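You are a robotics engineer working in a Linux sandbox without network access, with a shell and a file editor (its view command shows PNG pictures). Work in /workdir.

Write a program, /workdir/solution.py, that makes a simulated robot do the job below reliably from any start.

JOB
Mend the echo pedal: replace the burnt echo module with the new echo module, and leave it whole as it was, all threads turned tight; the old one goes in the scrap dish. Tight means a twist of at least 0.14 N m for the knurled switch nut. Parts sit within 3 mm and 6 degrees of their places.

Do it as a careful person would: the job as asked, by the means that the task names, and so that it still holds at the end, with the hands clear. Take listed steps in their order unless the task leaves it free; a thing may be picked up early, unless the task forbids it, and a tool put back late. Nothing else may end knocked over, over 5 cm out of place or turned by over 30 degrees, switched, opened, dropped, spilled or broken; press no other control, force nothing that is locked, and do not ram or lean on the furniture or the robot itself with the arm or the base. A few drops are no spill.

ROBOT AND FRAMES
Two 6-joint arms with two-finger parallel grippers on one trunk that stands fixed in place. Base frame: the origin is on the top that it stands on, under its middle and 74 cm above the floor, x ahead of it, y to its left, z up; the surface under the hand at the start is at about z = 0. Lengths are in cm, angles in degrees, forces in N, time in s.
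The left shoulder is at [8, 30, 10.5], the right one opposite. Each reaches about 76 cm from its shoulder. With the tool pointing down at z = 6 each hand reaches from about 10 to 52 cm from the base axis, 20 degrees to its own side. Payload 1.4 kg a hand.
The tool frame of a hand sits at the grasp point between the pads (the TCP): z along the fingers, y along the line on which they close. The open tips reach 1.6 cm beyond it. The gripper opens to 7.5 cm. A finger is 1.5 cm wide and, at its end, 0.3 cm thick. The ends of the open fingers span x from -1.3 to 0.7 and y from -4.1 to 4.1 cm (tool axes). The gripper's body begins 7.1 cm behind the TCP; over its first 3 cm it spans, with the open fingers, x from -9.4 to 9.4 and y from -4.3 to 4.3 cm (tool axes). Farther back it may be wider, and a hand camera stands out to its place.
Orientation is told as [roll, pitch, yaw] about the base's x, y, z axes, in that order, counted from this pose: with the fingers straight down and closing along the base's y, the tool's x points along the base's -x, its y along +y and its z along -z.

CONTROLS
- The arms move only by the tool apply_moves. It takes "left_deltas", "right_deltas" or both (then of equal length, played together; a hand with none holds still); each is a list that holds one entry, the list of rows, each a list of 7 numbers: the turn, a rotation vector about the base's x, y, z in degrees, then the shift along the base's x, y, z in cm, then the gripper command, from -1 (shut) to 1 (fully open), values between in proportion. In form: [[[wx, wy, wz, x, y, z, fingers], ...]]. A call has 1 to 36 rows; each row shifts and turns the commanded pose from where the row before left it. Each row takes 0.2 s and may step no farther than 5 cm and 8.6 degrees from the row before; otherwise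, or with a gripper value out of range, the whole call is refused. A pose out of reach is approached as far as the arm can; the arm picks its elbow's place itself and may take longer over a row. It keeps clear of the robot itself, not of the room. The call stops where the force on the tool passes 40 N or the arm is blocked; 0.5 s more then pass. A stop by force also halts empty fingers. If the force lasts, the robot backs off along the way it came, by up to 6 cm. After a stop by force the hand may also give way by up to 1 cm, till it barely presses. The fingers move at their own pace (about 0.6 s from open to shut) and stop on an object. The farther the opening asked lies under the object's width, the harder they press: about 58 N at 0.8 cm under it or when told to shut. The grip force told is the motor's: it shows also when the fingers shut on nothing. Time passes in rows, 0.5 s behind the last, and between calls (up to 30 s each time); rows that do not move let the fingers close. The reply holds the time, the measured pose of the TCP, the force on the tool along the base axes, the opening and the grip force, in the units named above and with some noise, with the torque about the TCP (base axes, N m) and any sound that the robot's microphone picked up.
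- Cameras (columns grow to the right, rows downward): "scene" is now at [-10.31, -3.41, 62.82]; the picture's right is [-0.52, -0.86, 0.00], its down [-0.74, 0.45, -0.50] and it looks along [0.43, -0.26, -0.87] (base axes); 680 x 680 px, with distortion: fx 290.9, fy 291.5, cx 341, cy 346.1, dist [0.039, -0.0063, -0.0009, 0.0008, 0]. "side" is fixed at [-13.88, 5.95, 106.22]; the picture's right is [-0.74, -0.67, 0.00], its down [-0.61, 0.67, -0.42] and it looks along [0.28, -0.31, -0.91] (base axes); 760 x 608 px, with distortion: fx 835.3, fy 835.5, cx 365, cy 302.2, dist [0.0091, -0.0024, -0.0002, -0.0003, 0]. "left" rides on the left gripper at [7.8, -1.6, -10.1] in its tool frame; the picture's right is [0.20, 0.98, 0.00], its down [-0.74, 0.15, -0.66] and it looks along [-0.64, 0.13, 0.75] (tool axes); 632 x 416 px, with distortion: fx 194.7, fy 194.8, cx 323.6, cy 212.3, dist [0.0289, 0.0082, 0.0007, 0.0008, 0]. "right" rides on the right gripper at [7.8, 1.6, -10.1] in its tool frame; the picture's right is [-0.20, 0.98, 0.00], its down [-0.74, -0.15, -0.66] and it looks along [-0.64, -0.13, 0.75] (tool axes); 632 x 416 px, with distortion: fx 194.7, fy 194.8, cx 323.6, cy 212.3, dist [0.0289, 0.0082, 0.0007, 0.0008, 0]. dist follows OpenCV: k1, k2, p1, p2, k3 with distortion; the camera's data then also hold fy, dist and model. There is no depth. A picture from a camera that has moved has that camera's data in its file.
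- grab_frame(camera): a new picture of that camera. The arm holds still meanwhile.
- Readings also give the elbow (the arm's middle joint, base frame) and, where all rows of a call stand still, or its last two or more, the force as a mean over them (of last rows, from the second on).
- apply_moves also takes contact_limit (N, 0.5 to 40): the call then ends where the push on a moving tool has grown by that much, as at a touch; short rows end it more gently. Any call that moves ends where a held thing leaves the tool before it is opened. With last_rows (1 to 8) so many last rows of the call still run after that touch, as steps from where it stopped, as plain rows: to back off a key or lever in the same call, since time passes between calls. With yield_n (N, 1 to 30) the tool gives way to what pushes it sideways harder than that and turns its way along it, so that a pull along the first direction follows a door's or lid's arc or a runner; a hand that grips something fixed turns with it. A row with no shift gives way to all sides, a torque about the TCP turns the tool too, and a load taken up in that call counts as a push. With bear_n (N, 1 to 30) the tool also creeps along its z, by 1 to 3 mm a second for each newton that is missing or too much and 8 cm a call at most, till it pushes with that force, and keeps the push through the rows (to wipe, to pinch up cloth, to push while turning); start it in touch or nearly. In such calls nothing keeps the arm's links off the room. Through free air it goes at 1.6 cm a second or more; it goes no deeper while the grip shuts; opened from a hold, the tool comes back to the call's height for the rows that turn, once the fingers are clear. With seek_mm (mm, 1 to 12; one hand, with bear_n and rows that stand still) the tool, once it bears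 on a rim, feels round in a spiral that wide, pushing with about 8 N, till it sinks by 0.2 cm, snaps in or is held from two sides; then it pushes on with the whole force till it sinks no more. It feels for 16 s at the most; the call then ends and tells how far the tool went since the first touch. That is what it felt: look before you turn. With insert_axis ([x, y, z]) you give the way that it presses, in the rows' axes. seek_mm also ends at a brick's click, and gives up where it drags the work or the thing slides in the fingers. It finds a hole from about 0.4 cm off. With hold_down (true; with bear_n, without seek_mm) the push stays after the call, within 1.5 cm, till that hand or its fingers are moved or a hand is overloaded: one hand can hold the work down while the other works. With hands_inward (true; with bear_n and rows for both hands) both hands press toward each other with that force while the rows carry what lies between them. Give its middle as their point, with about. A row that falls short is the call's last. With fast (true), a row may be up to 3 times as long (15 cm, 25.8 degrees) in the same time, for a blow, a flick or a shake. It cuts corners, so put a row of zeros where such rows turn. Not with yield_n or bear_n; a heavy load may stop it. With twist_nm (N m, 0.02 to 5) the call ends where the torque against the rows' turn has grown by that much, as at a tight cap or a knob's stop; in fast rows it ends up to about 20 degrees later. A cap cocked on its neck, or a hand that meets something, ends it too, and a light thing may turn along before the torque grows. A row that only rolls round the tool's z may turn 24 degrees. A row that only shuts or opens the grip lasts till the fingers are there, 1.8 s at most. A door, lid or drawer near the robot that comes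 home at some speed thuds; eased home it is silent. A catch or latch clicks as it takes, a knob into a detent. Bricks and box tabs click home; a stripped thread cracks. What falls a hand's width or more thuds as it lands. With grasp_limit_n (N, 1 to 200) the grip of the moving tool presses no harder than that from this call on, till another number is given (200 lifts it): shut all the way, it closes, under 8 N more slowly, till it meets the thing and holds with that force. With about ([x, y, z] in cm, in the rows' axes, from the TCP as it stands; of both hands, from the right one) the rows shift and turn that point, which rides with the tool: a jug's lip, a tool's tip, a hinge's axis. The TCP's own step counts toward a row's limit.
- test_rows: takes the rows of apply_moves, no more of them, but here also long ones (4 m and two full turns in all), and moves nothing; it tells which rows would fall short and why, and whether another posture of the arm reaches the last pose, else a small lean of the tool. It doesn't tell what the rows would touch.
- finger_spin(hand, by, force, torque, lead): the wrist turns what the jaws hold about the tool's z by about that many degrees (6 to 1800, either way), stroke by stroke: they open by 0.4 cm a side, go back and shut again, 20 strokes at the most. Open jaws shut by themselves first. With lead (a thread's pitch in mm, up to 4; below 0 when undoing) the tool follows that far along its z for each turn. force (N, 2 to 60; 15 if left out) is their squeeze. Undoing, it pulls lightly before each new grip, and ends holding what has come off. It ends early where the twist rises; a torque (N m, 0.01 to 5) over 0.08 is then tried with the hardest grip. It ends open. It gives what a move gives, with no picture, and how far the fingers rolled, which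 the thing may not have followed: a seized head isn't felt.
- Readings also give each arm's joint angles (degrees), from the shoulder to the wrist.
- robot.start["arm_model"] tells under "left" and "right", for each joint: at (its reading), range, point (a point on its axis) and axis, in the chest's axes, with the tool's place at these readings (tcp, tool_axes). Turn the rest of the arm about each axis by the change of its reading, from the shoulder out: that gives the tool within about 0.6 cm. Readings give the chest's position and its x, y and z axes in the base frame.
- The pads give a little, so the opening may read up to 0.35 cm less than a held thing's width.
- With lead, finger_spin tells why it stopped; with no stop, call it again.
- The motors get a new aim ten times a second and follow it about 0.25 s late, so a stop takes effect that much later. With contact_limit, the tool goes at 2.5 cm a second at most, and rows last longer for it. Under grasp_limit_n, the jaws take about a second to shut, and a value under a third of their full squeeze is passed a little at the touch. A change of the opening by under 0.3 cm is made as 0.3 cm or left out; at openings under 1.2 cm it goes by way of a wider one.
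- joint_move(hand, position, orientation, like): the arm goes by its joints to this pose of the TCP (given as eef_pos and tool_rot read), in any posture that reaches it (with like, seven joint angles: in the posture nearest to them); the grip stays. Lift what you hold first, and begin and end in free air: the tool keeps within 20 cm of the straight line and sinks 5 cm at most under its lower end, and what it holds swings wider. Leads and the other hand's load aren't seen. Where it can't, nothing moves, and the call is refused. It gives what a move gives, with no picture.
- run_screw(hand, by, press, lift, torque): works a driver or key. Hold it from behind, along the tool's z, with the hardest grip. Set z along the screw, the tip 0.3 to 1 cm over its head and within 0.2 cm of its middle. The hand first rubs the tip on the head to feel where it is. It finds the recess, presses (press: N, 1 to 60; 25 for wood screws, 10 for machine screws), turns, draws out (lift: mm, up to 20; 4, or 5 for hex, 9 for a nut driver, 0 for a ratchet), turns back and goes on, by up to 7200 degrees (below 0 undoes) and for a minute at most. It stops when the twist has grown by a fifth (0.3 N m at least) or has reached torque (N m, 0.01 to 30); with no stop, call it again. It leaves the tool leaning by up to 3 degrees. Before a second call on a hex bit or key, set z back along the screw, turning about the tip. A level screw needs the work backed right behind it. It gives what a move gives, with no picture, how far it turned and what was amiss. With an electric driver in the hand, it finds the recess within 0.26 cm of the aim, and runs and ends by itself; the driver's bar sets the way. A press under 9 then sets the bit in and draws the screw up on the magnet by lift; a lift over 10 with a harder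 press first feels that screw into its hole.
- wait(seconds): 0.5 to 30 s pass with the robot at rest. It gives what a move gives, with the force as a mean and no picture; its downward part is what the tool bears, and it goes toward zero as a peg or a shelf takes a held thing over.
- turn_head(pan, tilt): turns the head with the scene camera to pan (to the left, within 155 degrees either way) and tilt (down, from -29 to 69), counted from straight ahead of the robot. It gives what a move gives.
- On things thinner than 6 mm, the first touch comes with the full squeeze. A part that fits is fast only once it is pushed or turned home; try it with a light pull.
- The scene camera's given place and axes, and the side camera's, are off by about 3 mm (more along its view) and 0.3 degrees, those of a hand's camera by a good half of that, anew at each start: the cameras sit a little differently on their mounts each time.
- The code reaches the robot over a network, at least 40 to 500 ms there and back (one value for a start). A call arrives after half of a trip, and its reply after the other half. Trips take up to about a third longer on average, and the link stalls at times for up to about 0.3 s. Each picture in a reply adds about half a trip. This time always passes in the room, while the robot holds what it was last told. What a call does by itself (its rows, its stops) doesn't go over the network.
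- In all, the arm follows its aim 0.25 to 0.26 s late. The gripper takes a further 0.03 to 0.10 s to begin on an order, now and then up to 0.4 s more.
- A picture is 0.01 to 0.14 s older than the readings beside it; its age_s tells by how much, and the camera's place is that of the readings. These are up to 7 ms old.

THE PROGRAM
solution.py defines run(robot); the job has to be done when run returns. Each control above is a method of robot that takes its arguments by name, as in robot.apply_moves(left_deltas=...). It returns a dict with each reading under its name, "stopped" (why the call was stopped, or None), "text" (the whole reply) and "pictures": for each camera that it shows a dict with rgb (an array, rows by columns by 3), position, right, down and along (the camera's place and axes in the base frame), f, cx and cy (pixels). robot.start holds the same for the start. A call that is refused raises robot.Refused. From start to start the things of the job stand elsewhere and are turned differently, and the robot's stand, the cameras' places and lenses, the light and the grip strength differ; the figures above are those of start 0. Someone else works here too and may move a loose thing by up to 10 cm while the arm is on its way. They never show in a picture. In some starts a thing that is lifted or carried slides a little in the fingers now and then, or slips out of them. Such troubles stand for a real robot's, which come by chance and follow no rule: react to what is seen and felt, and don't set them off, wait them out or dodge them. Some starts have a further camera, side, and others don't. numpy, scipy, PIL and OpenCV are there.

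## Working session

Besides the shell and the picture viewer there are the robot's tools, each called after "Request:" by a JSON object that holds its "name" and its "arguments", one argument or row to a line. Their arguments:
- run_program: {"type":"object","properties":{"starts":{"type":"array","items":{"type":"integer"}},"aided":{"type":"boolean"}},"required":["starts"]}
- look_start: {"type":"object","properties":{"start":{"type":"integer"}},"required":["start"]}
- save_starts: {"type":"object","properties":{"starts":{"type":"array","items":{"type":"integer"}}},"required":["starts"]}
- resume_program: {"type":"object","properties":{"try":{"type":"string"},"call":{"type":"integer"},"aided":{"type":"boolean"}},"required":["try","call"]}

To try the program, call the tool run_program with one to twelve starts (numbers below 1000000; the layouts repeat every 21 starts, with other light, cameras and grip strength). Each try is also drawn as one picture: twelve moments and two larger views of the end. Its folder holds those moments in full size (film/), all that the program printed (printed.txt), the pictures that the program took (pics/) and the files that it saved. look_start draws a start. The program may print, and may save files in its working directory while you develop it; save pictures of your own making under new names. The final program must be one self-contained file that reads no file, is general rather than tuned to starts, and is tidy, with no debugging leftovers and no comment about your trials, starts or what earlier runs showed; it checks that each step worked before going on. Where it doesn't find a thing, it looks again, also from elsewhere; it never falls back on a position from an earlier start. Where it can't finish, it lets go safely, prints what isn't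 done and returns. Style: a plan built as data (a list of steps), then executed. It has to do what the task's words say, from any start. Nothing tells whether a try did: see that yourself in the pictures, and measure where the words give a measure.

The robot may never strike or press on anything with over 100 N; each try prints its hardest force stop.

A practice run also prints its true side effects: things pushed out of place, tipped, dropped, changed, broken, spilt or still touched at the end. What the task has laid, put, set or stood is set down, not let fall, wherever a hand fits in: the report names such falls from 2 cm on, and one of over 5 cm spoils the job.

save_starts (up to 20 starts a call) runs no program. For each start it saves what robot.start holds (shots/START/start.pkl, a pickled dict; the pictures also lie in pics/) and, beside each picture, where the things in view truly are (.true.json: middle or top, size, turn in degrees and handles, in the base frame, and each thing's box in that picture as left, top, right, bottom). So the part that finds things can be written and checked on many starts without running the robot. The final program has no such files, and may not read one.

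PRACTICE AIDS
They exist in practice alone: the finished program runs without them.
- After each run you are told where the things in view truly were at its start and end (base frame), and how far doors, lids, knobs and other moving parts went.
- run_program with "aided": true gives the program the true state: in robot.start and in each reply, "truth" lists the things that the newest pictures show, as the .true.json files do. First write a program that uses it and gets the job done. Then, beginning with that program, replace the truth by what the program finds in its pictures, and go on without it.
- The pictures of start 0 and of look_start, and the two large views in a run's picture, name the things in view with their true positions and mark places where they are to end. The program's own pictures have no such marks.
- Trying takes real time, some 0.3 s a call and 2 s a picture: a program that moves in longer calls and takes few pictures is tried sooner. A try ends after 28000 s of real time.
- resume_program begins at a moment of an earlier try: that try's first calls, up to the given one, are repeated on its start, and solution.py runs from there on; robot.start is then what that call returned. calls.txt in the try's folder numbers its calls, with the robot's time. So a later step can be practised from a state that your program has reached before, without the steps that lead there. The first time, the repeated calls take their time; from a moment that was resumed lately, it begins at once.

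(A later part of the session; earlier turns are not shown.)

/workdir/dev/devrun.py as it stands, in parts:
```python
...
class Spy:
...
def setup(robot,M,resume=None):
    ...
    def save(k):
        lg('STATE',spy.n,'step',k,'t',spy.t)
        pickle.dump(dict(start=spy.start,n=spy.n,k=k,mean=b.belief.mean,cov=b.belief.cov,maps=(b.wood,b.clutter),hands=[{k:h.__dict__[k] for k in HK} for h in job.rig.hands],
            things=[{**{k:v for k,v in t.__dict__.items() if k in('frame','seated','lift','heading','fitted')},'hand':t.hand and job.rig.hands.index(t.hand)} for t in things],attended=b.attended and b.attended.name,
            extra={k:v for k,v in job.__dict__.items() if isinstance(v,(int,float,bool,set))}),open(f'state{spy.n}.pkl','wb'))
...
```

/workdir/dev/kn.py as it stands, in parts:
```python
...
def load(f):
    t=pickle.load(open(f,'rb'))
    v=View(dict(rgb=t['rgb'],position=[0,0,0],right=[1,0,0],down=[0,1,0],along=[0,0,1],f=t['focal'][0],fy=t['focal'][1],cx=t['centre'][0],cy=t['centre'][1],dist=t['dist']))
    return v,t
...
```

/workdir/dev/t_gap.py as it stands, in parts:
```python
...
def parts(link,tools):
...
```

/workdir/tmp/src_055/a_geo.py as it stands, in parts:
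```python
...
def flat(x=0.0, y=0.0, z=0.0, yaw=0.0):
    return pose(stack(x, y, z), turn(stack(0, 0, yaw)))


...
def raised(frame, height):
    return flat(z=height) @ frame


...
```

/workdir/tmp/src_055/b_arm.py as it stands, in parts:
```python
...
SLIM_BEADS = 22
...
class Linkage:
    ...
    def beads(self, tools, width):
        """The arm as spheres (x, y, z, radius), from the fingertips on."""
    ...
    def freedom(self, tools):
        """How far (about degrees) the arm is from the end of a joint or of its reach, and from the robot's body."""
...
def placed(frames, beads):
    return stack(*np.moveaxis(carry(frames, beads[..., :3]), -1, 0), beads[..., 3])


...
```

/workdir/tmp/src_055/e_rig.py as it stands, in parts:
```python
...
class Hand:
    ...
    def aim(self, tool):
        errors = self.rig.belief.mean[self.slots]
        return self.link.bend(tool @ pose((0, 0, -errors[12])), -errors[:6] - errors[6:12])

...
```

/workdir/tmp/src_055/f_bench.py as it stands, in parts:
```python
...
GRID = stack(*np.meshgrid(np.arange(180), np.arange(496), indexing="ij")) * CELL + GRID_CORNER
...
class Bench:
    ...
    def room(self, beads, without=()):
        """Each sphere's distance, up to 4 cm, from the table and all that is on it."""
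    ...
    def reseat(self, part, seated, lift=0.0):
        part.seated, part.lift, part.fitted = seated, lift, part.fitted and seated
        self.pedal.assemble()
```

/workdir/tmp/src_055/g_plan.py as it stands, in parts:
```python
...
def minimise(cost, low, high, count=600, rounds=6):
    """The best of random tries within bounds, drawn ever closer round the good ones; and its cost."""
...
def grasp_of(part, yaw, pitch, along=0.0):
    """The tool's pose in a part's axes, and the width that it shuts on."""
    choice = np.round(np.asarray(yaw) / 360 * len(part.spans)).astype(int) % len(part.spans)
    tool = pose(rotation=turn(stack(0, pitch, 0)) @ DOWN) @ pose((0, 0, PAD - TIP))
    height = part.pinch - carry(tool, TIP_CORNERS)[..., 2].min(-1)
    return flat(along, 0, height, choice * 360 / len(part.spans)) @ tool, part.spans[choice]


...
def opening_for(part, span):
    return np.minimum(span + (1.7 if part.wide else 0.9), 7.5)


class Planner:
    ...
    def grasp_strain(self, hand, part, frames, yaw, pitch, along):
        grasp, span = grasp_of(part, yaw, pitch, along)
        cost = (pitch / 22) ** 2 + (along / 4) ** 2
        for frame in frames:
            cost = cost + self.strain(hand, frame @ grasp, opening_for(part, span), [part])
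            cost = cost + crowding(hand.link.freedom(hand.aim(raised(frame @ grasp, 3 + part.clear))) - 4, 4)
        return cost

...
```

View /workdir/tmp/v192.png

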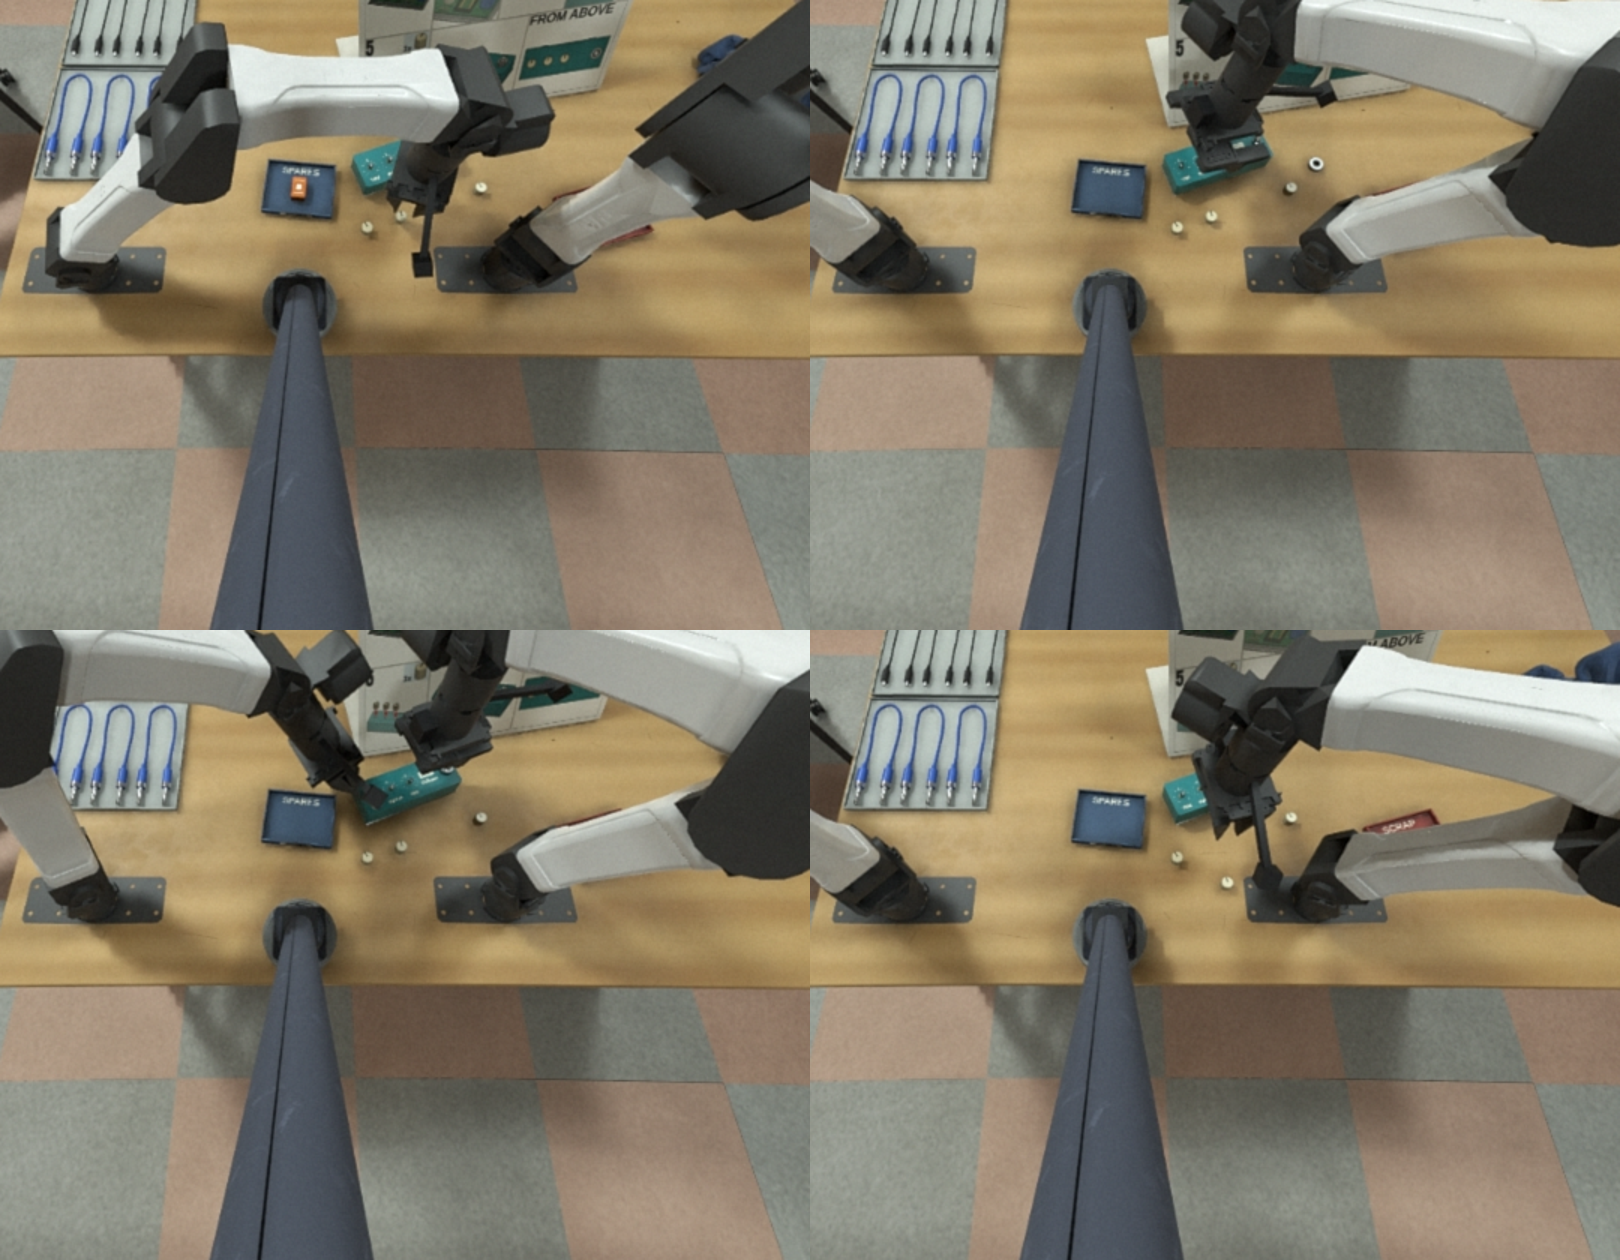

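```bash
cd /workdir && python - <<'E'
from PIL import Image
d='runs/056_start200/pics/'
names=['521_left.png','526_right.png','539_right.png','576_left.png']
ims=[Image.open(d+n).resize((790,520)) for n in names]
W=Image.new('RGB',(1580,1040))
for k,i in enumerate(ims): W.paste(i,((k%2)*790,(k//2)*520))
W.save('tmp/v200.png')
E
cat dev/t_dry.py | head -80; ls dev
```

```text
"""Kinematic dry run of the plan from a saved post-calibration state, with vision and contact faked."""
import sys,pickle,os,time,builtins; sys.path[:0]=['/workdir/dev','/workdir/src']
os.environ['OMP_NUM_THREADS']=os.environ['OPENBLAS_NUM_THREADS']='1'
import devrun, numpy as np, i_run as M, f_bench, e_rig, h_job
from i_run import *
T=pickle.load(open('/workdir/tmp/truth.pkl','rb'))
class R:
    class Refused(Exception): pass
    def __init__(s,start): s.start=start; s.job=None; s.contact={}; s.width={}; s.cmd={}; s.strokes=0; s.rows=0
    def reply(s,stopped=None):
        r=dict(stopped=stopped,text='heard pop snap',t=s.rows*0.2)
        for h in s.job.rig.hands:
            c=s.cmd[h.side]; k=s.contact.get(h.side)
            if k is not None and c[2,3]>k[2,3]+0.05: s.contact[h.side]=k=None
            p=c if k is None else k
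            if stopped: s.cmd[h.side]=p
            r[h.side+'_eef_pos']=p[:3,3]; r[h.side+'_tool_rot']=Rotation.from_matrix(p[:3,:3]@DOWN).as_euler('xyz',degrees=True)
            r[h.side+'_width']=s.width[h.side]; r[h.side+'_force']=[0,0,25]; r[h.side+'_moment']=[0,0,0.5 if s.strokes>3 else 0.1]
        return r
    def apply_moves(s,twist_nm=None,**k):
        for h in('left','right'):
            for row in k.get(h+'_deltas',[[]])[0]:
                assert norm(row[:3])<=8.6 and norm(row[3:6])<=5,row
                s.cmd[h]=nudge(s.cmd[h],np.r_[row[3:6],row[:3]]); s.rows+=1
                w=(row[6]+1)*3.75
                if w>0.01 or not s.held.get(h): s.width[h]=w; s.held[h]=False
        if twist_nm:
            s.strokes+=1
            if s.strokes>3: return s.reply('torque')
        return s.reply()
Job.glance=lambda self:None
def dry(run,n,seed=0):
    f=f'/workdir/runs/{run.replace("_","_start")}/state{n}.pkl'; st=pickle.load(open(f,'rb')); r=R(st['start']); r.held={}
    d=f'/workdir/tmp/dry/{run}'; os.makedirs(d,exist_ok=True); os.chdir(d)
    import g_plan; g_plan.CHANCE.bit_generator.state=np.random.default_rng(seed).bit_generator.state
    job,k=devrun.setup(r,M,f); r.job=job; b=job.bench
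    for h,dd in zip(job.rig.hands,st['hands']):
        h.__dict__.update(dd); h.sent=h.command=h.read; r.cmd[h.side]=h.read; r.width[h.side]=h.width
    b.belief.mean,b.belief.cov=st['mean'],st['cov']
    e_rig.Belief.drift=lambda *a:None
    last={}
    tt=T[int(run.split('_')[1])%21]; tt=[x[0] if isinstance(x,list) else x for x in (tt.values() if isinstance(tt,dict) else tt)]
    m=[x for x in tt if x['name']=='new echo module'][0]; last['new module']=flat(*m['centre'][:2],0.4,m['yaw'])
    def sinit(s,rig,name,picture=None): s.hand=next((h for h in rig.hands if h.side==name),None)
    Sight.__init__=sinit
    Bench.see=lambda *a:True; Bench.askew=lambda *a:0.0; Bench.stays_down=lambda *a:True; Bench.spot_on_seat=lambda *a:False
    def gauge(s,sight,part,*a): s.reseat(part,True,0.0); return True
    Bench.gauge=gauge
    if not hasattr(Bench,'lose0'): Bench.lose0=Bench.lose
    def lose(s,t):
        if s.frame_of(t) is not None: last[t.name]=s.frame_of(t)
        s.lose0(t)
    Bench.lose=lose; Bench.spot=lambda s,sight,t: s.put(t,last[t.name])
    def touch(h,depth):
        if depth==0: depth=job.off_seat(h.part)[2]-(0.6 if h.part.name=='nut' else 0.1)
        h.shift((0,0,-depth),3); r.contact[h.side]=h.read; h.shift((0,0,-0.6),2); return True
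    Hand.touch_down=touch
    def shut(s,hand,part,span): r.held[hand.side]=True; r.width[hand.side]=span-0.12; hand.grip(0.0)
    Job.shut=shut
    out=[]; t0=time.process_time()
    for k,step in list(enumerate(M.PLAN))[3:]:
        builtins.save(k); builtins.log('==',*[x for a in step[1] for x in a])
        if not M.carry_out(job,step[1]): out.append(f'GAVE UP {step[0]}'); break
    txt=open('out.txt').read().split('\n')
    print(run,'cpu',round(time.process_time()-t0),'calls',job.rig.robot.n,out,flush=True)
    cur=''
    for l in txt:
        if ' == ' in l: cur=l.split('==')[1]
        if 'TROUBLE' in l: print('    ',cur,'|',l[:120],flush=True)
STATES={0:('038_0',27),1:('038_1',19),2:('039_23',19),3:('038_3',27),4:('039_25',20),5:('038_5',27),6:('039_27',19),7:('038_7',22),8:('039_29',19),9:('038_9',19),10:('039_10',27),11:('039_11',20),12:('039_12',19),13:('041_13',21),14:('041_14',22),15:('041_15',22),16:('041_16',22),17:('041_17',29),18:('041_18',21),19:('041_19',24),20:('041_20',21)}
if __name__=='__main__':
    import contextlib,io
    for a in sys.argv[1:]: dry(*STATES[int(a)],int(os.environ.get('SEED',0)))
__pycache__
acc.py
arm.py
base1.py
base2.py
base3.py
build.py
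cal1.py
cal2.py
chk.py
cov1.py
devlog.py
devrun.py
dish1.py
draw.py
ex.py
ex2.py
ex3.py
fing.py
fing2.py
fit0.py
fr.py
geo.py
kin.py
kn.py
lg.sh
o.sh
ov.py
ped.py
ped2.py
pr.sh
probe.py
shapefit.py
st.py
stub.sh
sub.py
sum.sh
t_block.py
t_col.py
t_dry.py
t_edge.py
t_fault.py
t_gap.py
t_glance.py
t_leaf.py
t_leaf2.py
t_match.py
t_open.py
t_plan.py
t_ptr.py
t_ptr2.py
t_ptr3.py
t_ptr4.py
t_self.py
t_self2.py
t_self3.py
t_spot.py
t_tint.py
t_view.py
tr.py
view.py
vis.py
w.sh
zoom.py
```

View /workdir/tmp/v200.png

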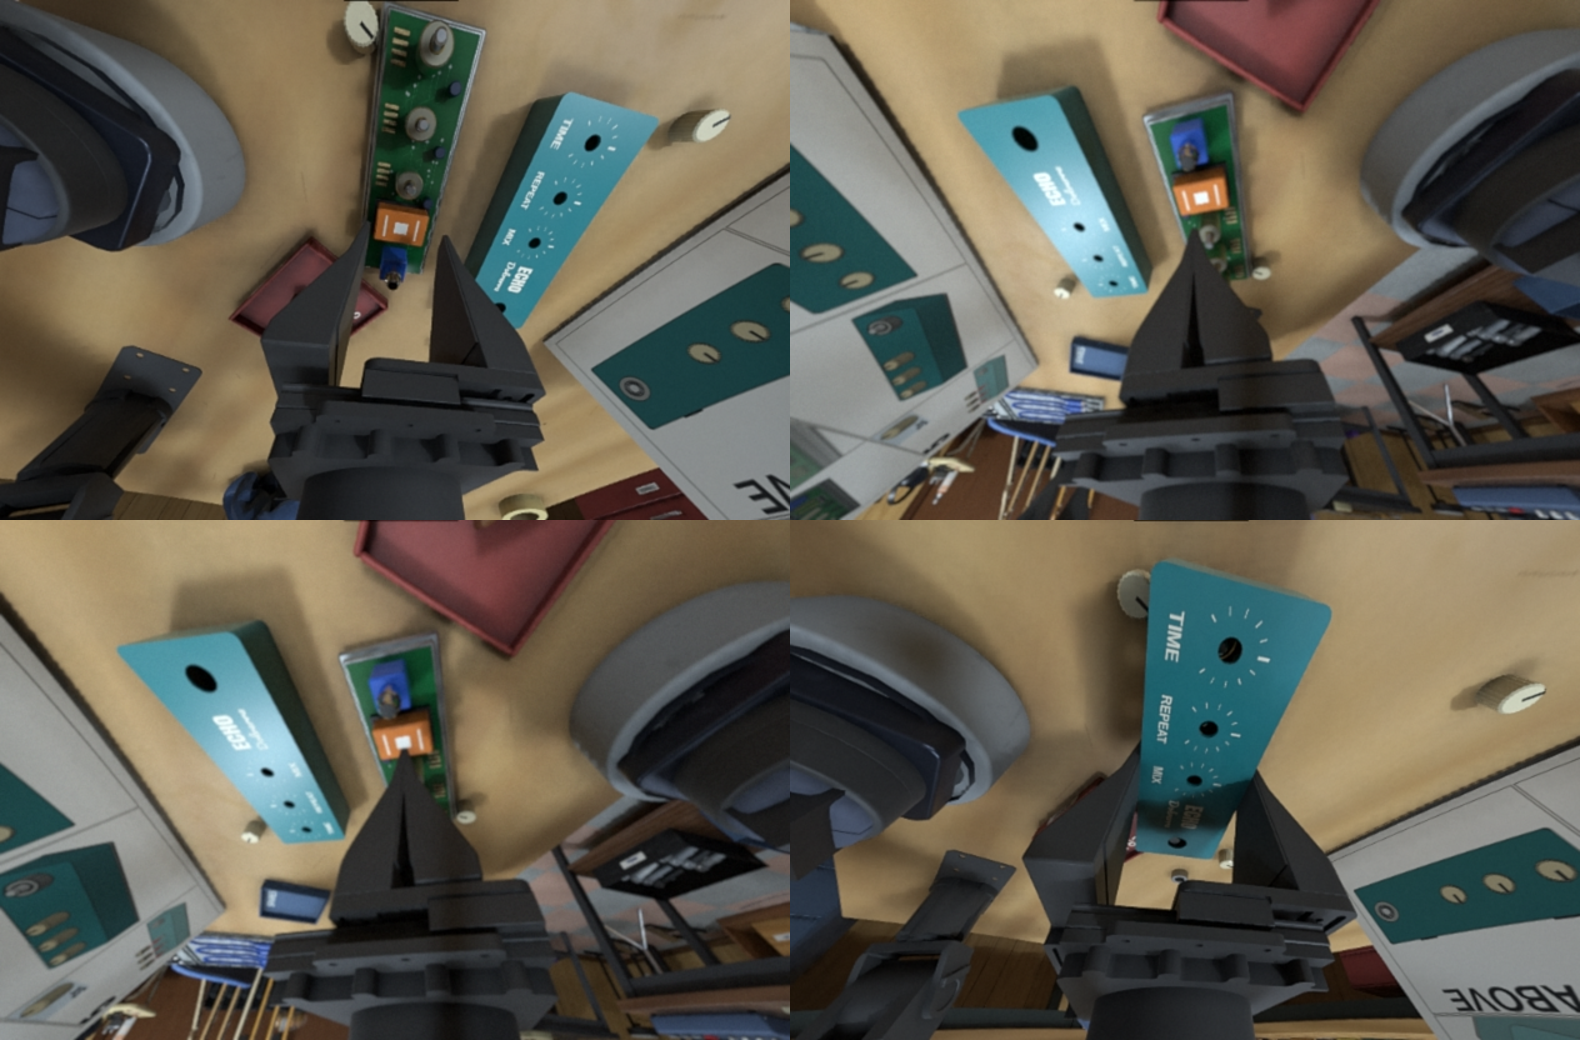

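```bash
cd /workdir && cat src/d_things.py | sed -n 1,162p; cat dev/devrun.py; cat dev/t_plan.py | head -30
```

```text
from c_vis import *

# ---------------------------------------------------------------- the things of the job

KNOB_X, SOCKET_X, SWITCH_X = (-6.21, -3.01, 0.2), 3.1, 6.3
BOARD_Z, COVER_Z, DISH_FLOOR = 1.2, 3.7, 0.4
WOOD = np.array([0.16, -0.36])


def posts():
    """The shafts and the switch's neck, which stand out of the cover."""
    return ([Prism(circle(0.29, (x, 0)), 3.54, 4.71, (0.4, 0, 0.2)) for x in KNOB_X]
            + [Prism(circle(0.57, (SWITCH_X, 0)), 3.46, 4.48, (0.2, 0, 0.3)),
               Prism(circle(0.44, (SWITCH_X, 0)), 4.48, 5.28, (0.4, 0, 0.3))])


def board():
    """The base plate with its circuit board."""
    pieces = [Prism(rounded(15.8, 5.55), 0, 0.72, (0.4, 0, 0), 0.25),
              Prism(rounded(15.04, 4.81), 0.72, BOARD_Z, (0.7, 0, 0), 0.25),
              Prism(rounded(1.72, 1.72, at=(SWITCH_X, 0)), BOARD_Z, 3.46, (0.7, 1, 1)),
              Prism(rounded(2.68, 3.85, at=(SOCKET_X, 0)), BOARD_Z, 1.74, (0.4, 0.7, 0))]
    for x in KNOB_X:
        pieces += [Prism(circle(0.77, (x, 0)), BOARD_Z, 3.54, (1, 0, 0)),
                   Prism(circle(0.31, (x + 1.21, 1.65)), BOARD_Z, 2.21, (0.3, 0, 0.5))]
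        pieces += [Mark([(x + side, -2.1, 1.43), (x + side, -1.3, 1.43)]) for side in (-0.71, 0.71)]
    return pieces


def cover_shape(x, z):
    holes = [loop(circle(0.385, (x + at, 0)), z + 3.1, 0.5) for at in KNOB_X]
    holes.append(loop(circle(0.653, (x + SWITCH_X, 0)), z + 3.1, 0.5))
    return [Prism(rounded(16, 5.81, 0.45, (x, 0)), z, z + 3.1, (1, 0 if z else 0.7, 0.7), 0.25)] + holes


def knob_shape(x, z):
    return [Prism(circle(0.84, (x, 0)), z, z + 1.5)]


def pointer_yaw(view, frame, caution=0.0):
    """By how much a knob's dark pointer is turned from the y axis of its frame (camera axes); None if unclear."""
    def pixels(yaws, x, y):
        return view.project(carry(frame @ flat(yaw=yaws), stack(x, y, 1.59)))

    yaws = np.arange(-180.0, 180.0, 2)
    left, band, right = (view.tints(pixels(yaws, x, np.linspace(0.24, 0.62, 9)))[..., 2] for x in (-0.18, 0, 0.18))
    dark = np.median(np.minimum(left, right) - band, 1)
    yaw = yaws[np.argmax(dark)]
    x, y = np.mgrid[-0.36:0.36:19j, 0.08:0.72:14j]
    x, y = x[np.hypot(x, y) < 0.74], y[np.hypot(x, y) < 0.74]
    shading = np.linalg.qr(stack(1, x, y, x * x, x * y, y * y))[0]
    swings, shifts = np.mgrid[-16:16:129j, -0.15:0.15:61j].reshape(2, -1, 1)
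    for _ in range(2):
        middle, ahead, aside = pixels(yaw, (0, 0, 0.1), (0.4, 0.5, 0.4))
        blur = np.hypot(0.09 / dot(aside - middle, unit(ahead - middle)[::-1] * [1, -1]), 0.035)
        bars = np.exp(-0.5 * ((x - shifts + np.radians(swings) * y) / blur) ** 2)
        light = (sample(pixels([yaw], x, y), view.image)[0] ** 2).mean(-1)
        match = -unit(bars - bars @ shading @ shading.T) @ unit(light - light @ shading @ shading.T)
        best = np.argmax(match - 2 * shifts[:, 0] ** 2)
        yaw += swings[best, 0]
    log("pointer", dark.max(), wrap(yaw), 0, match[best])  # dev
    return float(wrap(yaw)) if min(dark.max() - 0.15, match[best] - 0.8) > caution else None


def nut_shape(x, z):
    return [Prism(circle(1.04, (x, 0)), z, z + 0.9, (0.6, 0.3, 0.3)), loop(circle(0.62, (x, 0)), z + 0.9, 0.6)]


def module_shape(x, z):
    return [Prism(rounded(2.2, 3.4, at=(x, 0)), z, z + 1.8, (1, 0.3, 0.7))]


def dish_shape(x, z):
    return [Prism(rounded(11, 9, at=(x, 0)), z, z + 1.4, (1, 0.7, 1), 0.3)]


def leaflet_shape(x, z):
    corners = [(-21, -9.65, 0), (21, -9.65, 0), (21, 5.5, 26.5), (-21, 5.5, 26.5), (-21, -9.65, 0)]
    return [Mark(np.array(corners) + [x, 0, z], pitch=0.5)]


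def blocks_of(shape):
    return [piece.block() for piece in shape if isinstance(piece, Prism)]


class Thing:
    """Something on the table. Its frame has its origin under its middle; tint is its colour against the
    table's, with the leeway for it; it looks the same after a turn by period; heading is its yaw, roughly."""

    def __init__(self, name, build, size, tint=None, period=180):
        self.name, self.shape, self.size = name, build(0, 0), np.array(size, float)
        self.tint, self.period, self.round = tint, period, size[0] == size[1]
        self.blocks = blocks_of(self.shape)
        self.frame, self.heading, self.seated, self.hand, self.pointed = None, None, False, None, False


class Dish(Thing):
    def __init__(self, name, tint):
        super().__init__(name, dish_shape, (11, 9, 1.4), tint)
        self.heading = 0.0
        walls = [rounded(11, 0.4, at=(0, 4.3 * side)) for side in (1, -1)]
        walls += [rounded(0.4, 9, at=(5.3 * side, 0)) for side in (1, -1)]
        self.blocks = blocks_of([Prism(wall, 0, 1.4) for wall in walls] + [Prism(rounded(11, 9), 0, DISH_FLOOR)])

    def holds(self, frame, margin=0.0):
        if frame is None or self.frame is None:
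            return False
        return bool(np.all(np.abs(carry(inv(self.frame), frame[:3, 3])[:2]) < self.size[:2] / 2 - margin))


class Leaflet(Thing):
    def __init__(self):
        super().__init__("leaflet", leaflet_shape, (42, 19.3, 26.5))
        self.blocks = [Block(pose((0, -1.35, 12.5), turn((-29.8, 0, 0))), (21.7, 2.5, 15.3))]


class Part(Thing):
    """A part of the pedal. It is seated, held (its frame is then in the tool's axes) or lies loose.
    seat: its x and z in the pedal; clear: the lift that takes it off its seat; pinch: the height of the
    fingertips over its foot; spans: its widths for the evenly spaced turns of the hand that take it."""

    def __init__(self, name, build, size, tint, period, seat, clear, pinch, spans):
        super().__init__(name, build, size, tint, period)
        self.build, self.seat = build, flat(seat[0], 0, seat[1])
        self.clear, self.entry, self.pinch, self.spans = clear, min(clear, 1.85), pinch, np.array(spans)
        self.wide, self.pointed = size[0] > 4, build is knob_shape
        self.seated, self.lift, self.fitted = True, 0.0, False
        x, y = (np.linspace(-1, 1, 1 + int(np.ceil(s / 1.6))) * (s / 2 - 0.4) for s in self.size[:2])
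        self.beads = stack(*np.meshgrid(x, y, [0.4, self.size[2] - 0.4]), 0.4).reshape(-1, 4)


class Pedal(Thing):
    """The base with the parts that are seated on it."""

    def __init__(self, parts):
        super().__init__("pedal", cover_shape, (16, 5.8, COVER_Z), period=360)
        self.parts, self.posts, self.board = parts, posts(), board()
        self.assemble()

    def assemble(self):
        shut = self.parts["cover"].seated
        self.tint = self.parts["cover"].tint if shut else (-0.65, 0.08, 0.42)
        self.shape = self.posts + (self.board[:1] if shut else self.board)
        self.blocks = blocks_of(self.shape)
        self.shape = self.posts if shut else self.shape
        for part in self.parts.values():
            if part.seated and not (shut and part.seat[2, 3] == BOARD_Z):
                self.shape = self.shape + part.build(part.seat[0, 3], part.seat[2, 3] + part.lift)


def make_parts():
    parts = [Part(f"knob {k + 1}", knob_shape, (1.7, 1.7, 1.55), (-0.15, 0.19, 0.13), 360, (x, 3.8), 0.95, 0.3,
                  [1.7] * 360) for k, x in enumerate(KNOB_X)]
    parts.append(Part("nut", nut_shape, (2.15, 2.15, 0.9), (-0.15, 0.28, 0.2), 0, (SWITCH_X, COVER_Z), 1.6, 0.22,
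                      [2.15] * 360))
    parts.append(Part("cover", cover_shape, (16, 5.8, 3.1), (-0.73, 0.35, 0.38), 360, (0, 0.6), 4.7, 1.3,
                      [5.8] * 2))
    for name, tint in (("burnt module", (0.0, 0.2, 0.2)), ("new module", (0.35, -0.15, 0.3))):
        parts.append(Part(name, module_shape, (2.2, 3.4, 1.8), tint, 180, (SOCKET_X, BOARD_Z), 0.6, 1.02,
                          [3.4, 2.2] * 2))
    parts[-1].seated = False
    return {part.name: part for part in parts}
"""Development wrapper: logs, traces, truth, state saving."""
import sys, pickle, time, traceback, builtins, os, glob
sys.path.insert(0,'/workdir/dev')
import devlog
from devlog import log, fmt
import numpy as np, cv2
class Spy:
    def __init__(s,robot,start=None,n=0):
        s.r=robot; s.start=start or robot.start; s.Refused=robot.Refused; s.n=n; s.truth={}; s.t=0; s.job=None; s.note(robot.start); s.fresh=[]
    def note(s,r):
        s.fresh=r.get('truth',[])
        for t in s.fresh:
            o=s.truth.get(t['name'])
            if o and t['name'] in('blue tour t-shirt','echo pedal leaflet','patch lead tray','scrap dish','spares dish') and 'centre' in t:
                o=[x for x in o if 'centre' in x]
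                if o and np.abs(np.array(t['centre'])-o[0]['centre']).max()>0.25: log('   MOVED',t['name'],o[0]['centre'],t['centre'])
        for n in {t['name'] for t in s.fresh}: s.truth[n]=[t for t in s.fresh if t['name']==n]
    def __getattr__(s,name):
        def call(**k):
            s.n+=1; r=getattr(s.r,name)(**k); s.t=r.get('t',s.t); s.note(r)
            ex=[l[:300] for l in r['text'].split('\n') if l and not l.startswith(('t:','left_','right_','chest','head pan','right joints','left joints','stops so far'))]
            if ex and name!='grab_frame': log('   !!',name,ex)
            return r
        return call
NAMES={'pedal':'echo pedal base','cover':'echo pedal cover','nut':'knurled switch nut','new module':'new echo module','burnt module':'burnt echo module'}
def true_frame(spy,thing,near,M):
    c=[t for t in spy.truth.get(NAMES.get(thing.name,'pedal knob'),[])]
    if not c: return None,None
    t=min(c,key=lambda t:np.linalg.norm(np.array(t['centre'])-near[:3,3]))
    return M.flat(*t['centre'][:2],t['centre'][2]-t['size'][2]/2,t['yaw']),t
def setup(robot,M,resume=None):
    out=open('out.txt','w'); st=pickle.load(open(resume,'rb')) if resume else None
    spy=Spy(robot,st and st['start'],st['n'] if st else 0)
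    def lg(*a): print(spy.n,*[fmt(x) for x in a],file=out,flush=True)
    devlog.OUT[0]=out; builtins.log=lg; globals()['log']=lg
    job=M.Job(spy); spy.job=job; b=job.bench; os.makedirs('tr',exist_ok=True)
    def trace(sight,thing,fit,bl):
        p,d,w=M.visible_edges(thing.shape,fit.frame,bl)
        pickle.dump(dict(rgb=sight.view.rgb,px=sight.view.project(M.carry(fit.frame,p)),frame=fit.frame,bl=bl,name=thing.name,focal=sight.view.focal,centre=sight.view.centre,dist=sight.view.dist,shape=thing.shape,match=fit.match),open(f'tr/{spy.n:04d}_{thing.name.replace(" ","")}.pkl','wb'))
    builtins.trace=trace
    def truth(tag,part):
        """believed and true offset of a part from its seat"""
        if not spy.truth: return
        f=b.frame_of(part); P=b.frame_of(b.pedal); F,t=true_frame(spy,part,f,M); Q,q=true_frame(spy,b.pedal,P,M)
        if F is None or Q is None: return
        Q[2,3]=0
        lg('   TRUTH',tag,part.name,'believed',M.own_gap(f,P@part.seat),'true',M.own_gap(F,Q@part.seat)[[0,1,2,5]],'tilt',t['tilt'],'abs err',f[:3,3]-F[:3,3],'pedal',M.gap(P,Q)[[0,1,5]],q['tilt'])
    builtins.truth=truth
    things=[b.pedal,b.leaflet,b.spares,b.scrap,*b.parts.values()]
    HK=('read','command','sent','opening','width','mount','mounts','duty')
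    if st:
        b.belief.mean,b.belief.cov=st['mean'],st['cov']; b.wood,cl=st['maps']; b.clutter=cl if isinstance(cl,list) else [(M.distances(M.distances(cl>0)>d),t) for d,t in M.CLUTTER_HEIGHTS]
        for h,d in zip(job.rig.hands,st['hands']): h.__dict__.update(d); h.note(robot.start); h.sent=d.get('sent',h.command)
        for t,d in zip(things,st['things']):
            t.__dict__.update(d)
            if t.hand is not None: t.hand=job.rig.hands[t.hand]; t.hand.part=t
        b.attended=b.parts.get(st['attended']); b.pedal.assemble(); job.__dict__.update(st.get('extra',{}))
    def save(k):
        lg('STATE',spy.n,'step',k,'t',spy.t)
        pickle.dump(dict(start=spy.start,n=spy.n,k=k,mean=b.belief.mean,cov=b.belief.cov,maps=(b.wood,b.clutter),hands=[{k:h.__dict__[k] for k in HK} for h in job.rig.hands],
            things=[{**{k:v for k,v in t.__dict__.items() if k in('frame','seated','lift','heading','fitted')},'hand':t.hand and job.rig.hands.index(t.hand)} for t in things],attended=b.attended and b.attended.name,
            extra={k:v for k,v in job.__dict__.items() if isinstance(v,(int,float,bool,set))}),open(f'state{spy.n}.pkl','wb'))
    builtins.save=save
    return job,(st['k'] if st else 0)
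def play(robot,M,plan=None,resume=None,upto=None,k0=None):
    job,k=setup(robot,M,resume); k0=k if k0 is None else k0
    for k,step in list(enumerate(plan or M.PLAN))[k0:upto]:
        save(k); log('==',*[x for a in step[1] for x in a])
        try:
            if not M.carry_out(job,step[1]): print('GAVE UP',k,step); save(k); return job
        except Exception as e:
            log(traceback.format_exc()); print('CRASH',k,step,repr(e)); return job
    save(k+1); print('done',job.rig.robot.t); return job
from t_spot import *
from g_plan import *
def world(n):
    r=Fake(n); rig=Rig(r); b=Bench(rig); s=Sight(rig,'scene',r.start['pictures']['scene']); t=T[n]
    b.spot_leaflet(s); p=t['echo pedal base']; b.put(b.pedal,flat(*p['centre'][:2],0,p['yaw']))
    for k in (n%21,n%21+21):
        if k in T:
            m=T[k].get('new echo module'); sc=T[k].get('scrap dish')
            if m: b.put(b.spares,flat(*m['centre'][:2],0,m['yaw'])); b.put(b.parts['new module'],b.spares.frame)
            if sc: b.put(b.scrap,flat(*(sc.get('top') or sc['centre'])[:2],0,sc['yaw']))
    b.chart([s]); return rig,b,Planner(b)
if __name__=='__main__':
  for n in [int(a) for a in sys.argv[1:]] or range(21):
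    rig,b,pl=world(n); P=b.parts; print(n,fmt(b.pedal.frame[:2,3]),fmt(yaw_of(b.pedal.frame))); devlog.OUT[0]=sys.stdout; t0=time.time()
    def tryit(f,*a):
        try: return f(*a)
        except Trouble as e: print('   TROUBLE',e)
    for k in (3,2,1):
        tryit(pl.pull,P[f'knob {k}']); P[f'knob {k}'].seated=False; b.pedal.assemble()
    tryit(pl.screwing,P['nut']); P['nut'].seated=False
    pl.grasp(P['cover'],[b.frame_of(P['cover'])]); P['cover'].seated=False; b.pedal.assemble()
    tryit(pl.pull,P['burnt module']); P['burnt module'].seated=False
    m=P['new module']
    if m.frame is not None: pl.grasp(m,[m.frame,b.frame_of(b.pedal)@m.seat])
    print('  time',round(time.time()-t0,1)); devlog.OUT[0]=None
```

```bash
cd /workdir && cat > dev/t_map.py <<'E'
"""Where can a lone small part be grasped? Only fixtures stand on the table."""
import sys,pickle,os,time,builtins; sys.path[:0]=['/workdir/dev','/workdir/src']
os.environ['OMP_NUM_THREADS']=os.environ['OPENBLAS_NUM_THREADS']='1'
import devrun, numpy as np, i_run as M
from i_run import *
class R:
    class Refused(Exception): pass
    def __init__(s,start): s.start=start
def world(f='/workdir/runs/038_start3/state27.pkl',bare=True):
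    st=pickle.load(open(f,'rb')); os.makedirs('/workdir/tmp/map',exist_ok=True); os.chdir('/workdir/tmp/map')
    job,k=devrun.setup(R(st['start']),M,f); b=job.bench; builtins.log=lambda *a:None
    if bare:
        b.belief.mean[:26]=0
        b.pedal.frame=None; b.leaflet.frame=None
        for d in b.dishes: d.frame=None
        b.parts['new module'].frame=None
        b.clutter=[(np.full(GRID.shape[:2],50.),t) for _,t in b.clutter]
    return job
if __name__=='__main__':
    job=world(); b=job.bench; pl=job.planner; part=b.parts[sys.argv[1]]; b.reseat(part,False); top=float(sys.argv[2]); count=int(sys.argv[3])
    ys=np.arange(0,-46,-2.)
    print('x\\y  '+''.join(f'{y:5.0f}' for y in ys))
    for x in np.arange(22,1,-2.):
        row=''
        for y in ys:
            fr=flat(x,y,0,0); part.frame=fr
            if b.room(placed(raised(fr,0.3),part.beads),[part]).min()<0: row+='    #'; continue
            v=min(minimise(lambda yaw,p:pl.grasp_strain(h,part,[fr],yaw,p,0.0*p),(-180,-top),(180,top),count,5)[1] for h in job.rig.hands)
            row+=f'{v:5.0f}' if v<30 else '    X'
        print(f'{x:4.0f} '+row,flush=True)
E
export OMP_NUM_THREADS=1 OPENBLAS_NUM_THREADS=1
(python dev/t_map.py "knob 1" 35 300 > tmp/m1.txt &  python dev/t_map.py "knob 1" 55 600 > tmp/m2.txt; wait); cat tmp/m1.txt tmp/m2.txt
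```

```text
x\y      0   -2   -4   -6   -8  -10  -12  -14  -16  -18  -20  -22  -24  -26  -28  -30  -32  -34  -36  -38  -40  -42  -44
  22     0    0    0    0    0    0    0    0    0    0    0    0    0    0    0    0    0    0    0    0    0    0    0
  20     0    0    0    0    0    0    0    0    0    0    0    0    0    0    0    0    0    0    0    0    0    0    0
  18     0    0    0    0    0    0    0    0    0    0    0    0    0    0    0    0    0    0    0    0    0    0    0
  16     0    0    0    0    0    0    0    0    0    0    0    0    1    1    1    1    1    1    1    0    0    0    0
  14     0    0    0    0    0    0    0    0    0    0    0    1    1    2    3    3    3    2    2    1    1    0    0
  12     0    0    0    0    0    0    0    0    0    1    1    2    3    6    X    X    X    X    X    4    2    1    0
  10     1    1    1    0    0    0    0    0    1    2    #    #    #    #    #    #    #    #    #    #    #    3    1
   8     4    4    2    1    0    0    0    0    1    X    #    #    #    #    #    #    #    #    #    #    #    X    1
   6     #    #    X    3    1    0    0    0    2    X    #    #    #    #    #    #    #    #    #    #    #    X    1
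   4     #    #    #    X    2    1    0    1    2    X    #    #    #    #    #    #    #    #    #    #    #    4    1
   2     #    #    #    #    7    1    0    0    1    2    #    #    #    #    #    #    #    #    #    #    #    1    0
x\y      0   -2   -4   -6   -8  -10  -12  -14  -16  -18  -20  -22  -24  -26  -28  -30  -32  -34  -36  -38  -40  -42  -44
  22     0    0    0    0    0    0    0    0    0    0    0    0    0    0    0    0    0    0    0    0    0    0    0
  20     0    0    0    0    0    0    0    0    0    0    0    0    0    0    0    0    0    0    0    0    0    0    0
  18     0    0    0    0    0    0    0    0    0    0    0    0    0    0    0    0    0    0    0    0    0    0    0
  16     0    0    0    0    0    0    0    0    0    0    0    0    1    1    1    1    1    1    1    0    0    0    0
  14     0    0    0    0    0    0    0    0    0    0    0    1    1    2    3    3    3    2    2    1    1    0    0
  12     0    0    0    0    0    0    0    0    0    1    1    2    3    6    X    X    X    X    X    4    2    1    0
  10     1    1    1    0    0    0    0    0    1    2    #    #    #    #    #    #    #    #    #    #    #    3    1
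   8     4    4    2    1    0    0    0    0    1    X    #    #    #    #    #    #    #    #    #    #    #    X    1
   6     #    #    X    3    1    0    0    0    2    X    #    #    #    #    #    #    #    #    #    #    #    X    1
   4     #    #    #    X    2    1    0    1    2    X    #    #    #    #    #    #    #    #    #    #    #    4    1
   2     #    #    #    #    6    1    0    0    1    2    #    #    #    #    #    #    #    #    #    #    #    1    0
```

```bash
cd /workdir && cat > dev/t_map2.py <<'E'
from t_map import *
job=world(); b=job.bench; pl=job.planner; part=b.parts['knob 1']; b.reseat(part,False)
yaw,p=[a.ravel() for a in np.meshgrid(np.arange(-180,180,3.),np.arange(-55,56,2.5))]
for x,y in [(8.1,-17.3),(8.1,-17.8),(8,-18.3),(8,-18.8),(13,-30),(12.7,-28),(6,-4),(7,-2)]:
    fr=flat(x,y,0,0); part.frame=fr
    for h in job.rig.hands:
        g,span=grasp_of(part,yaw,p,0*p); t=fr@g
        room=b.room(h.link.beads(t,opening_for(part,span)),[part]); slim,bulky=room[:,:SLIM_BEADS].min(-1),room[:,SLIM_BEADS:].min(-1)
        f0=h.link.freedom(h.aim(t)); f1=h.link.freedom(h.aim(raised(t,3+part.clear)))
        c=pl.grasp_strain(h,part,[fr],yaw,p,0*p)
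        ok=(slim>0)&(bulky>0.5); m=np.where(ok,np.minimum(f0,f1),-99); k=np.argmax(m)
        print((x,y),h.side,'feasible share %.3f'%(c<30).mean(),'min cost %.1f'%c.min(),'| best freedom %.1f'%m[k],'at',yaw[k],p[k],'f0 %.1f f1 %.1f slim %.2f bulky %.2f'%(f0[k],f1[k],slim[k],bulky[k]),'share>0 %.3f'%(m>0).mean())
E
export OMP_NUM_THREADS=1 OPENBLAS_NUM_THREADS=1; python dev/t_map2.py; sed -n 895,930p runs/056_start192/calls.txt; ls runs/056_start192/pics | grep -E '^9[6-9]' | grep png | tr '\n' ' '
```

```text
(8.1, -17.3) left feasible share 0.002 min cost 6.3 | best freedom 5.1 at -108.0 -47.5 f0 5.1 f1 7.1 slim 0.38 bulky 0.97 share>0 0.024
(8.1, -17.3) right feasible share 0.014 min cost 2.7 | best freedom 6.0 at 72.0 35.0 f0 6.0 f1 6.0 slim 0.33 bulky 1.04 share>0 0.046
(8.1, -17.8) left feasible share 0.000 min cost 67.2 | best freedom 2.4 at -111.0 -47.5 f0 2.4 f1 4.5 slim 0.38 bulky 0.97 share>0 0.006
(8.1, -17.8) right feasible share 0.000 min cost 33.6 | best freedom 3.4 at 69.0 35.0 f0 3.4 f1 3.4 slim 0.33 bulky 1.04 share>0 0.029
(8, -18.3) left feasible share 0.000 min cost 100.5 | best freedom -0.2 at -111.0 -47.5 f0 -0.2 f1 2.1 slim 0.23 bulky 0.97 share>0 0.000
(8, -18.3) right feasible share 0.000 min cost 96.0 | best freedom 1.0 at 69.0 35.0 f0 1.0 f1 1.0 slim 0.13 bulky 1.04 share>0 0.006
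(8, -18.8) left feasible share 0.000 min cost 110.4 | best freedom -5.8 at -96.0 -47.5 f0 -5.8 f1 -2.8 slim 0.06 bulky 0.97 share>0 0.000
(8, -18.8) right feasible share 0.000 min cost 106.5 | best freedom -4.4 at 87.0 35.0 f0 -4.4 f1 -4.4 slim 0.03 bulky 1.04 share>0 0.000
(13, -30) left feasible share 0.000 min cost 40.7 | best freedom 3.6 at -129.0 -47.5 f0 3.6 f1 4.0 slim 0.38 bulky 0.97 share>0 0.003
(13, -30) right feasible share 0.000 min cost 36.5 | best freedom 3.8 at -48.0 37.5 f0 3.8 f1 4.4 slim 0.33 bulky 0.55 share>0 0.007
(12.7, -28) left feasible share 0.000 min cost 7.7 | best freedom 4.4 at 39.0 37.5 f0 4.4 f1 4.4 slim 0.33 bulky 0.55 share>0 0.009
(12.7, -28) right feasible share 0.000 min cost 36.7 | best freedom 3.9 at -33.0 37.5 f0 4.1 f1 3.9 slim 0.33 bulky 0.55 share>0 0.007
(6, -4) left feasible share 0.000 min cost 96.9 | best freedom 1.1 at -27.0 30.0 f0 1.1 f1 2.8 slim 0.33 bulky 0.89 share>0 0.001
(6, -4) right feasible share 0.000 min cost 66.6 | best freedom 2.1 at -33.0 30.0 f0 2.1 f1 3.9 slim 0.33 bulky 0.65 share>0 0.011
(7, -2) left feasible share 0.000 min cost 65.4 | best freedom 2.4 at -15.0 30.0 f0 2.4 f1 4.2 slim 0.33 bulky 0.77 share>0 0.007
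(7, -2) right feasible share 0.000 min cost 65.5 | best freedom 2.4 at -15.0 30.0 f0 2.4 f1 4.2 slim 0.33 bulky 0.71 share>0 0.014
895 1482.1 s apply_moves
896 1483.0 s apply_moves
897 1484.0 s apply_moves
898 1485.6 s apply_moves
899 1485.8 s grab_frame
900 1488.0 s apply_moves
901 1491.4 s apply_moves
902 1492.6 s apply_moves
903 1494.4 s apply_moves
904 1494.6 s grab_frame
905 1503.5 s apply_moves
906 1505.0 s apply_moves
907 1509.2 s apply_moves
908 1509.5 s grab_frame
909 1511.5 s apply_moves
910 1511.8 s grab_frame
911 1515.5 s grab_frame
912 1518.3 s apply_moves
913 1518.5 s grab_frame
914 1522.5 s grab_frame
915 1525.1 s apply_moves
916 1525.3 s grab_frame
917 1529.2 s grab_frame
918 1532.0 s apply_moves
919 1532.2 s grab_frame
920 1536.2 s grab_frame
921 1539.5 s apply_moves
922 1539.8 s grab_frame
923 1541.8 s apply_moves
924 1542.8 s apply_moves
925 1543.8 s apply_moves
926 1544.7 s apply_moves
927 1546.9 s apply_moves
928 1547.2 s grab_frame
929 1553.0 s apply_moves
930 1553.2 s grab_frame
960_scene.png 964_right.png 966_scene.png 967_right.png 969_scene.png 970_right.png 972_scene.png 973_right.png 975_scene.png 976_right.png 978_right.png 984_scene.png 986_scene.png 987_right.png 989_scene.png 990_right.png 992_scene.png 993_right.png 995_scene.png 996_right.png 998_scene.png 
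```

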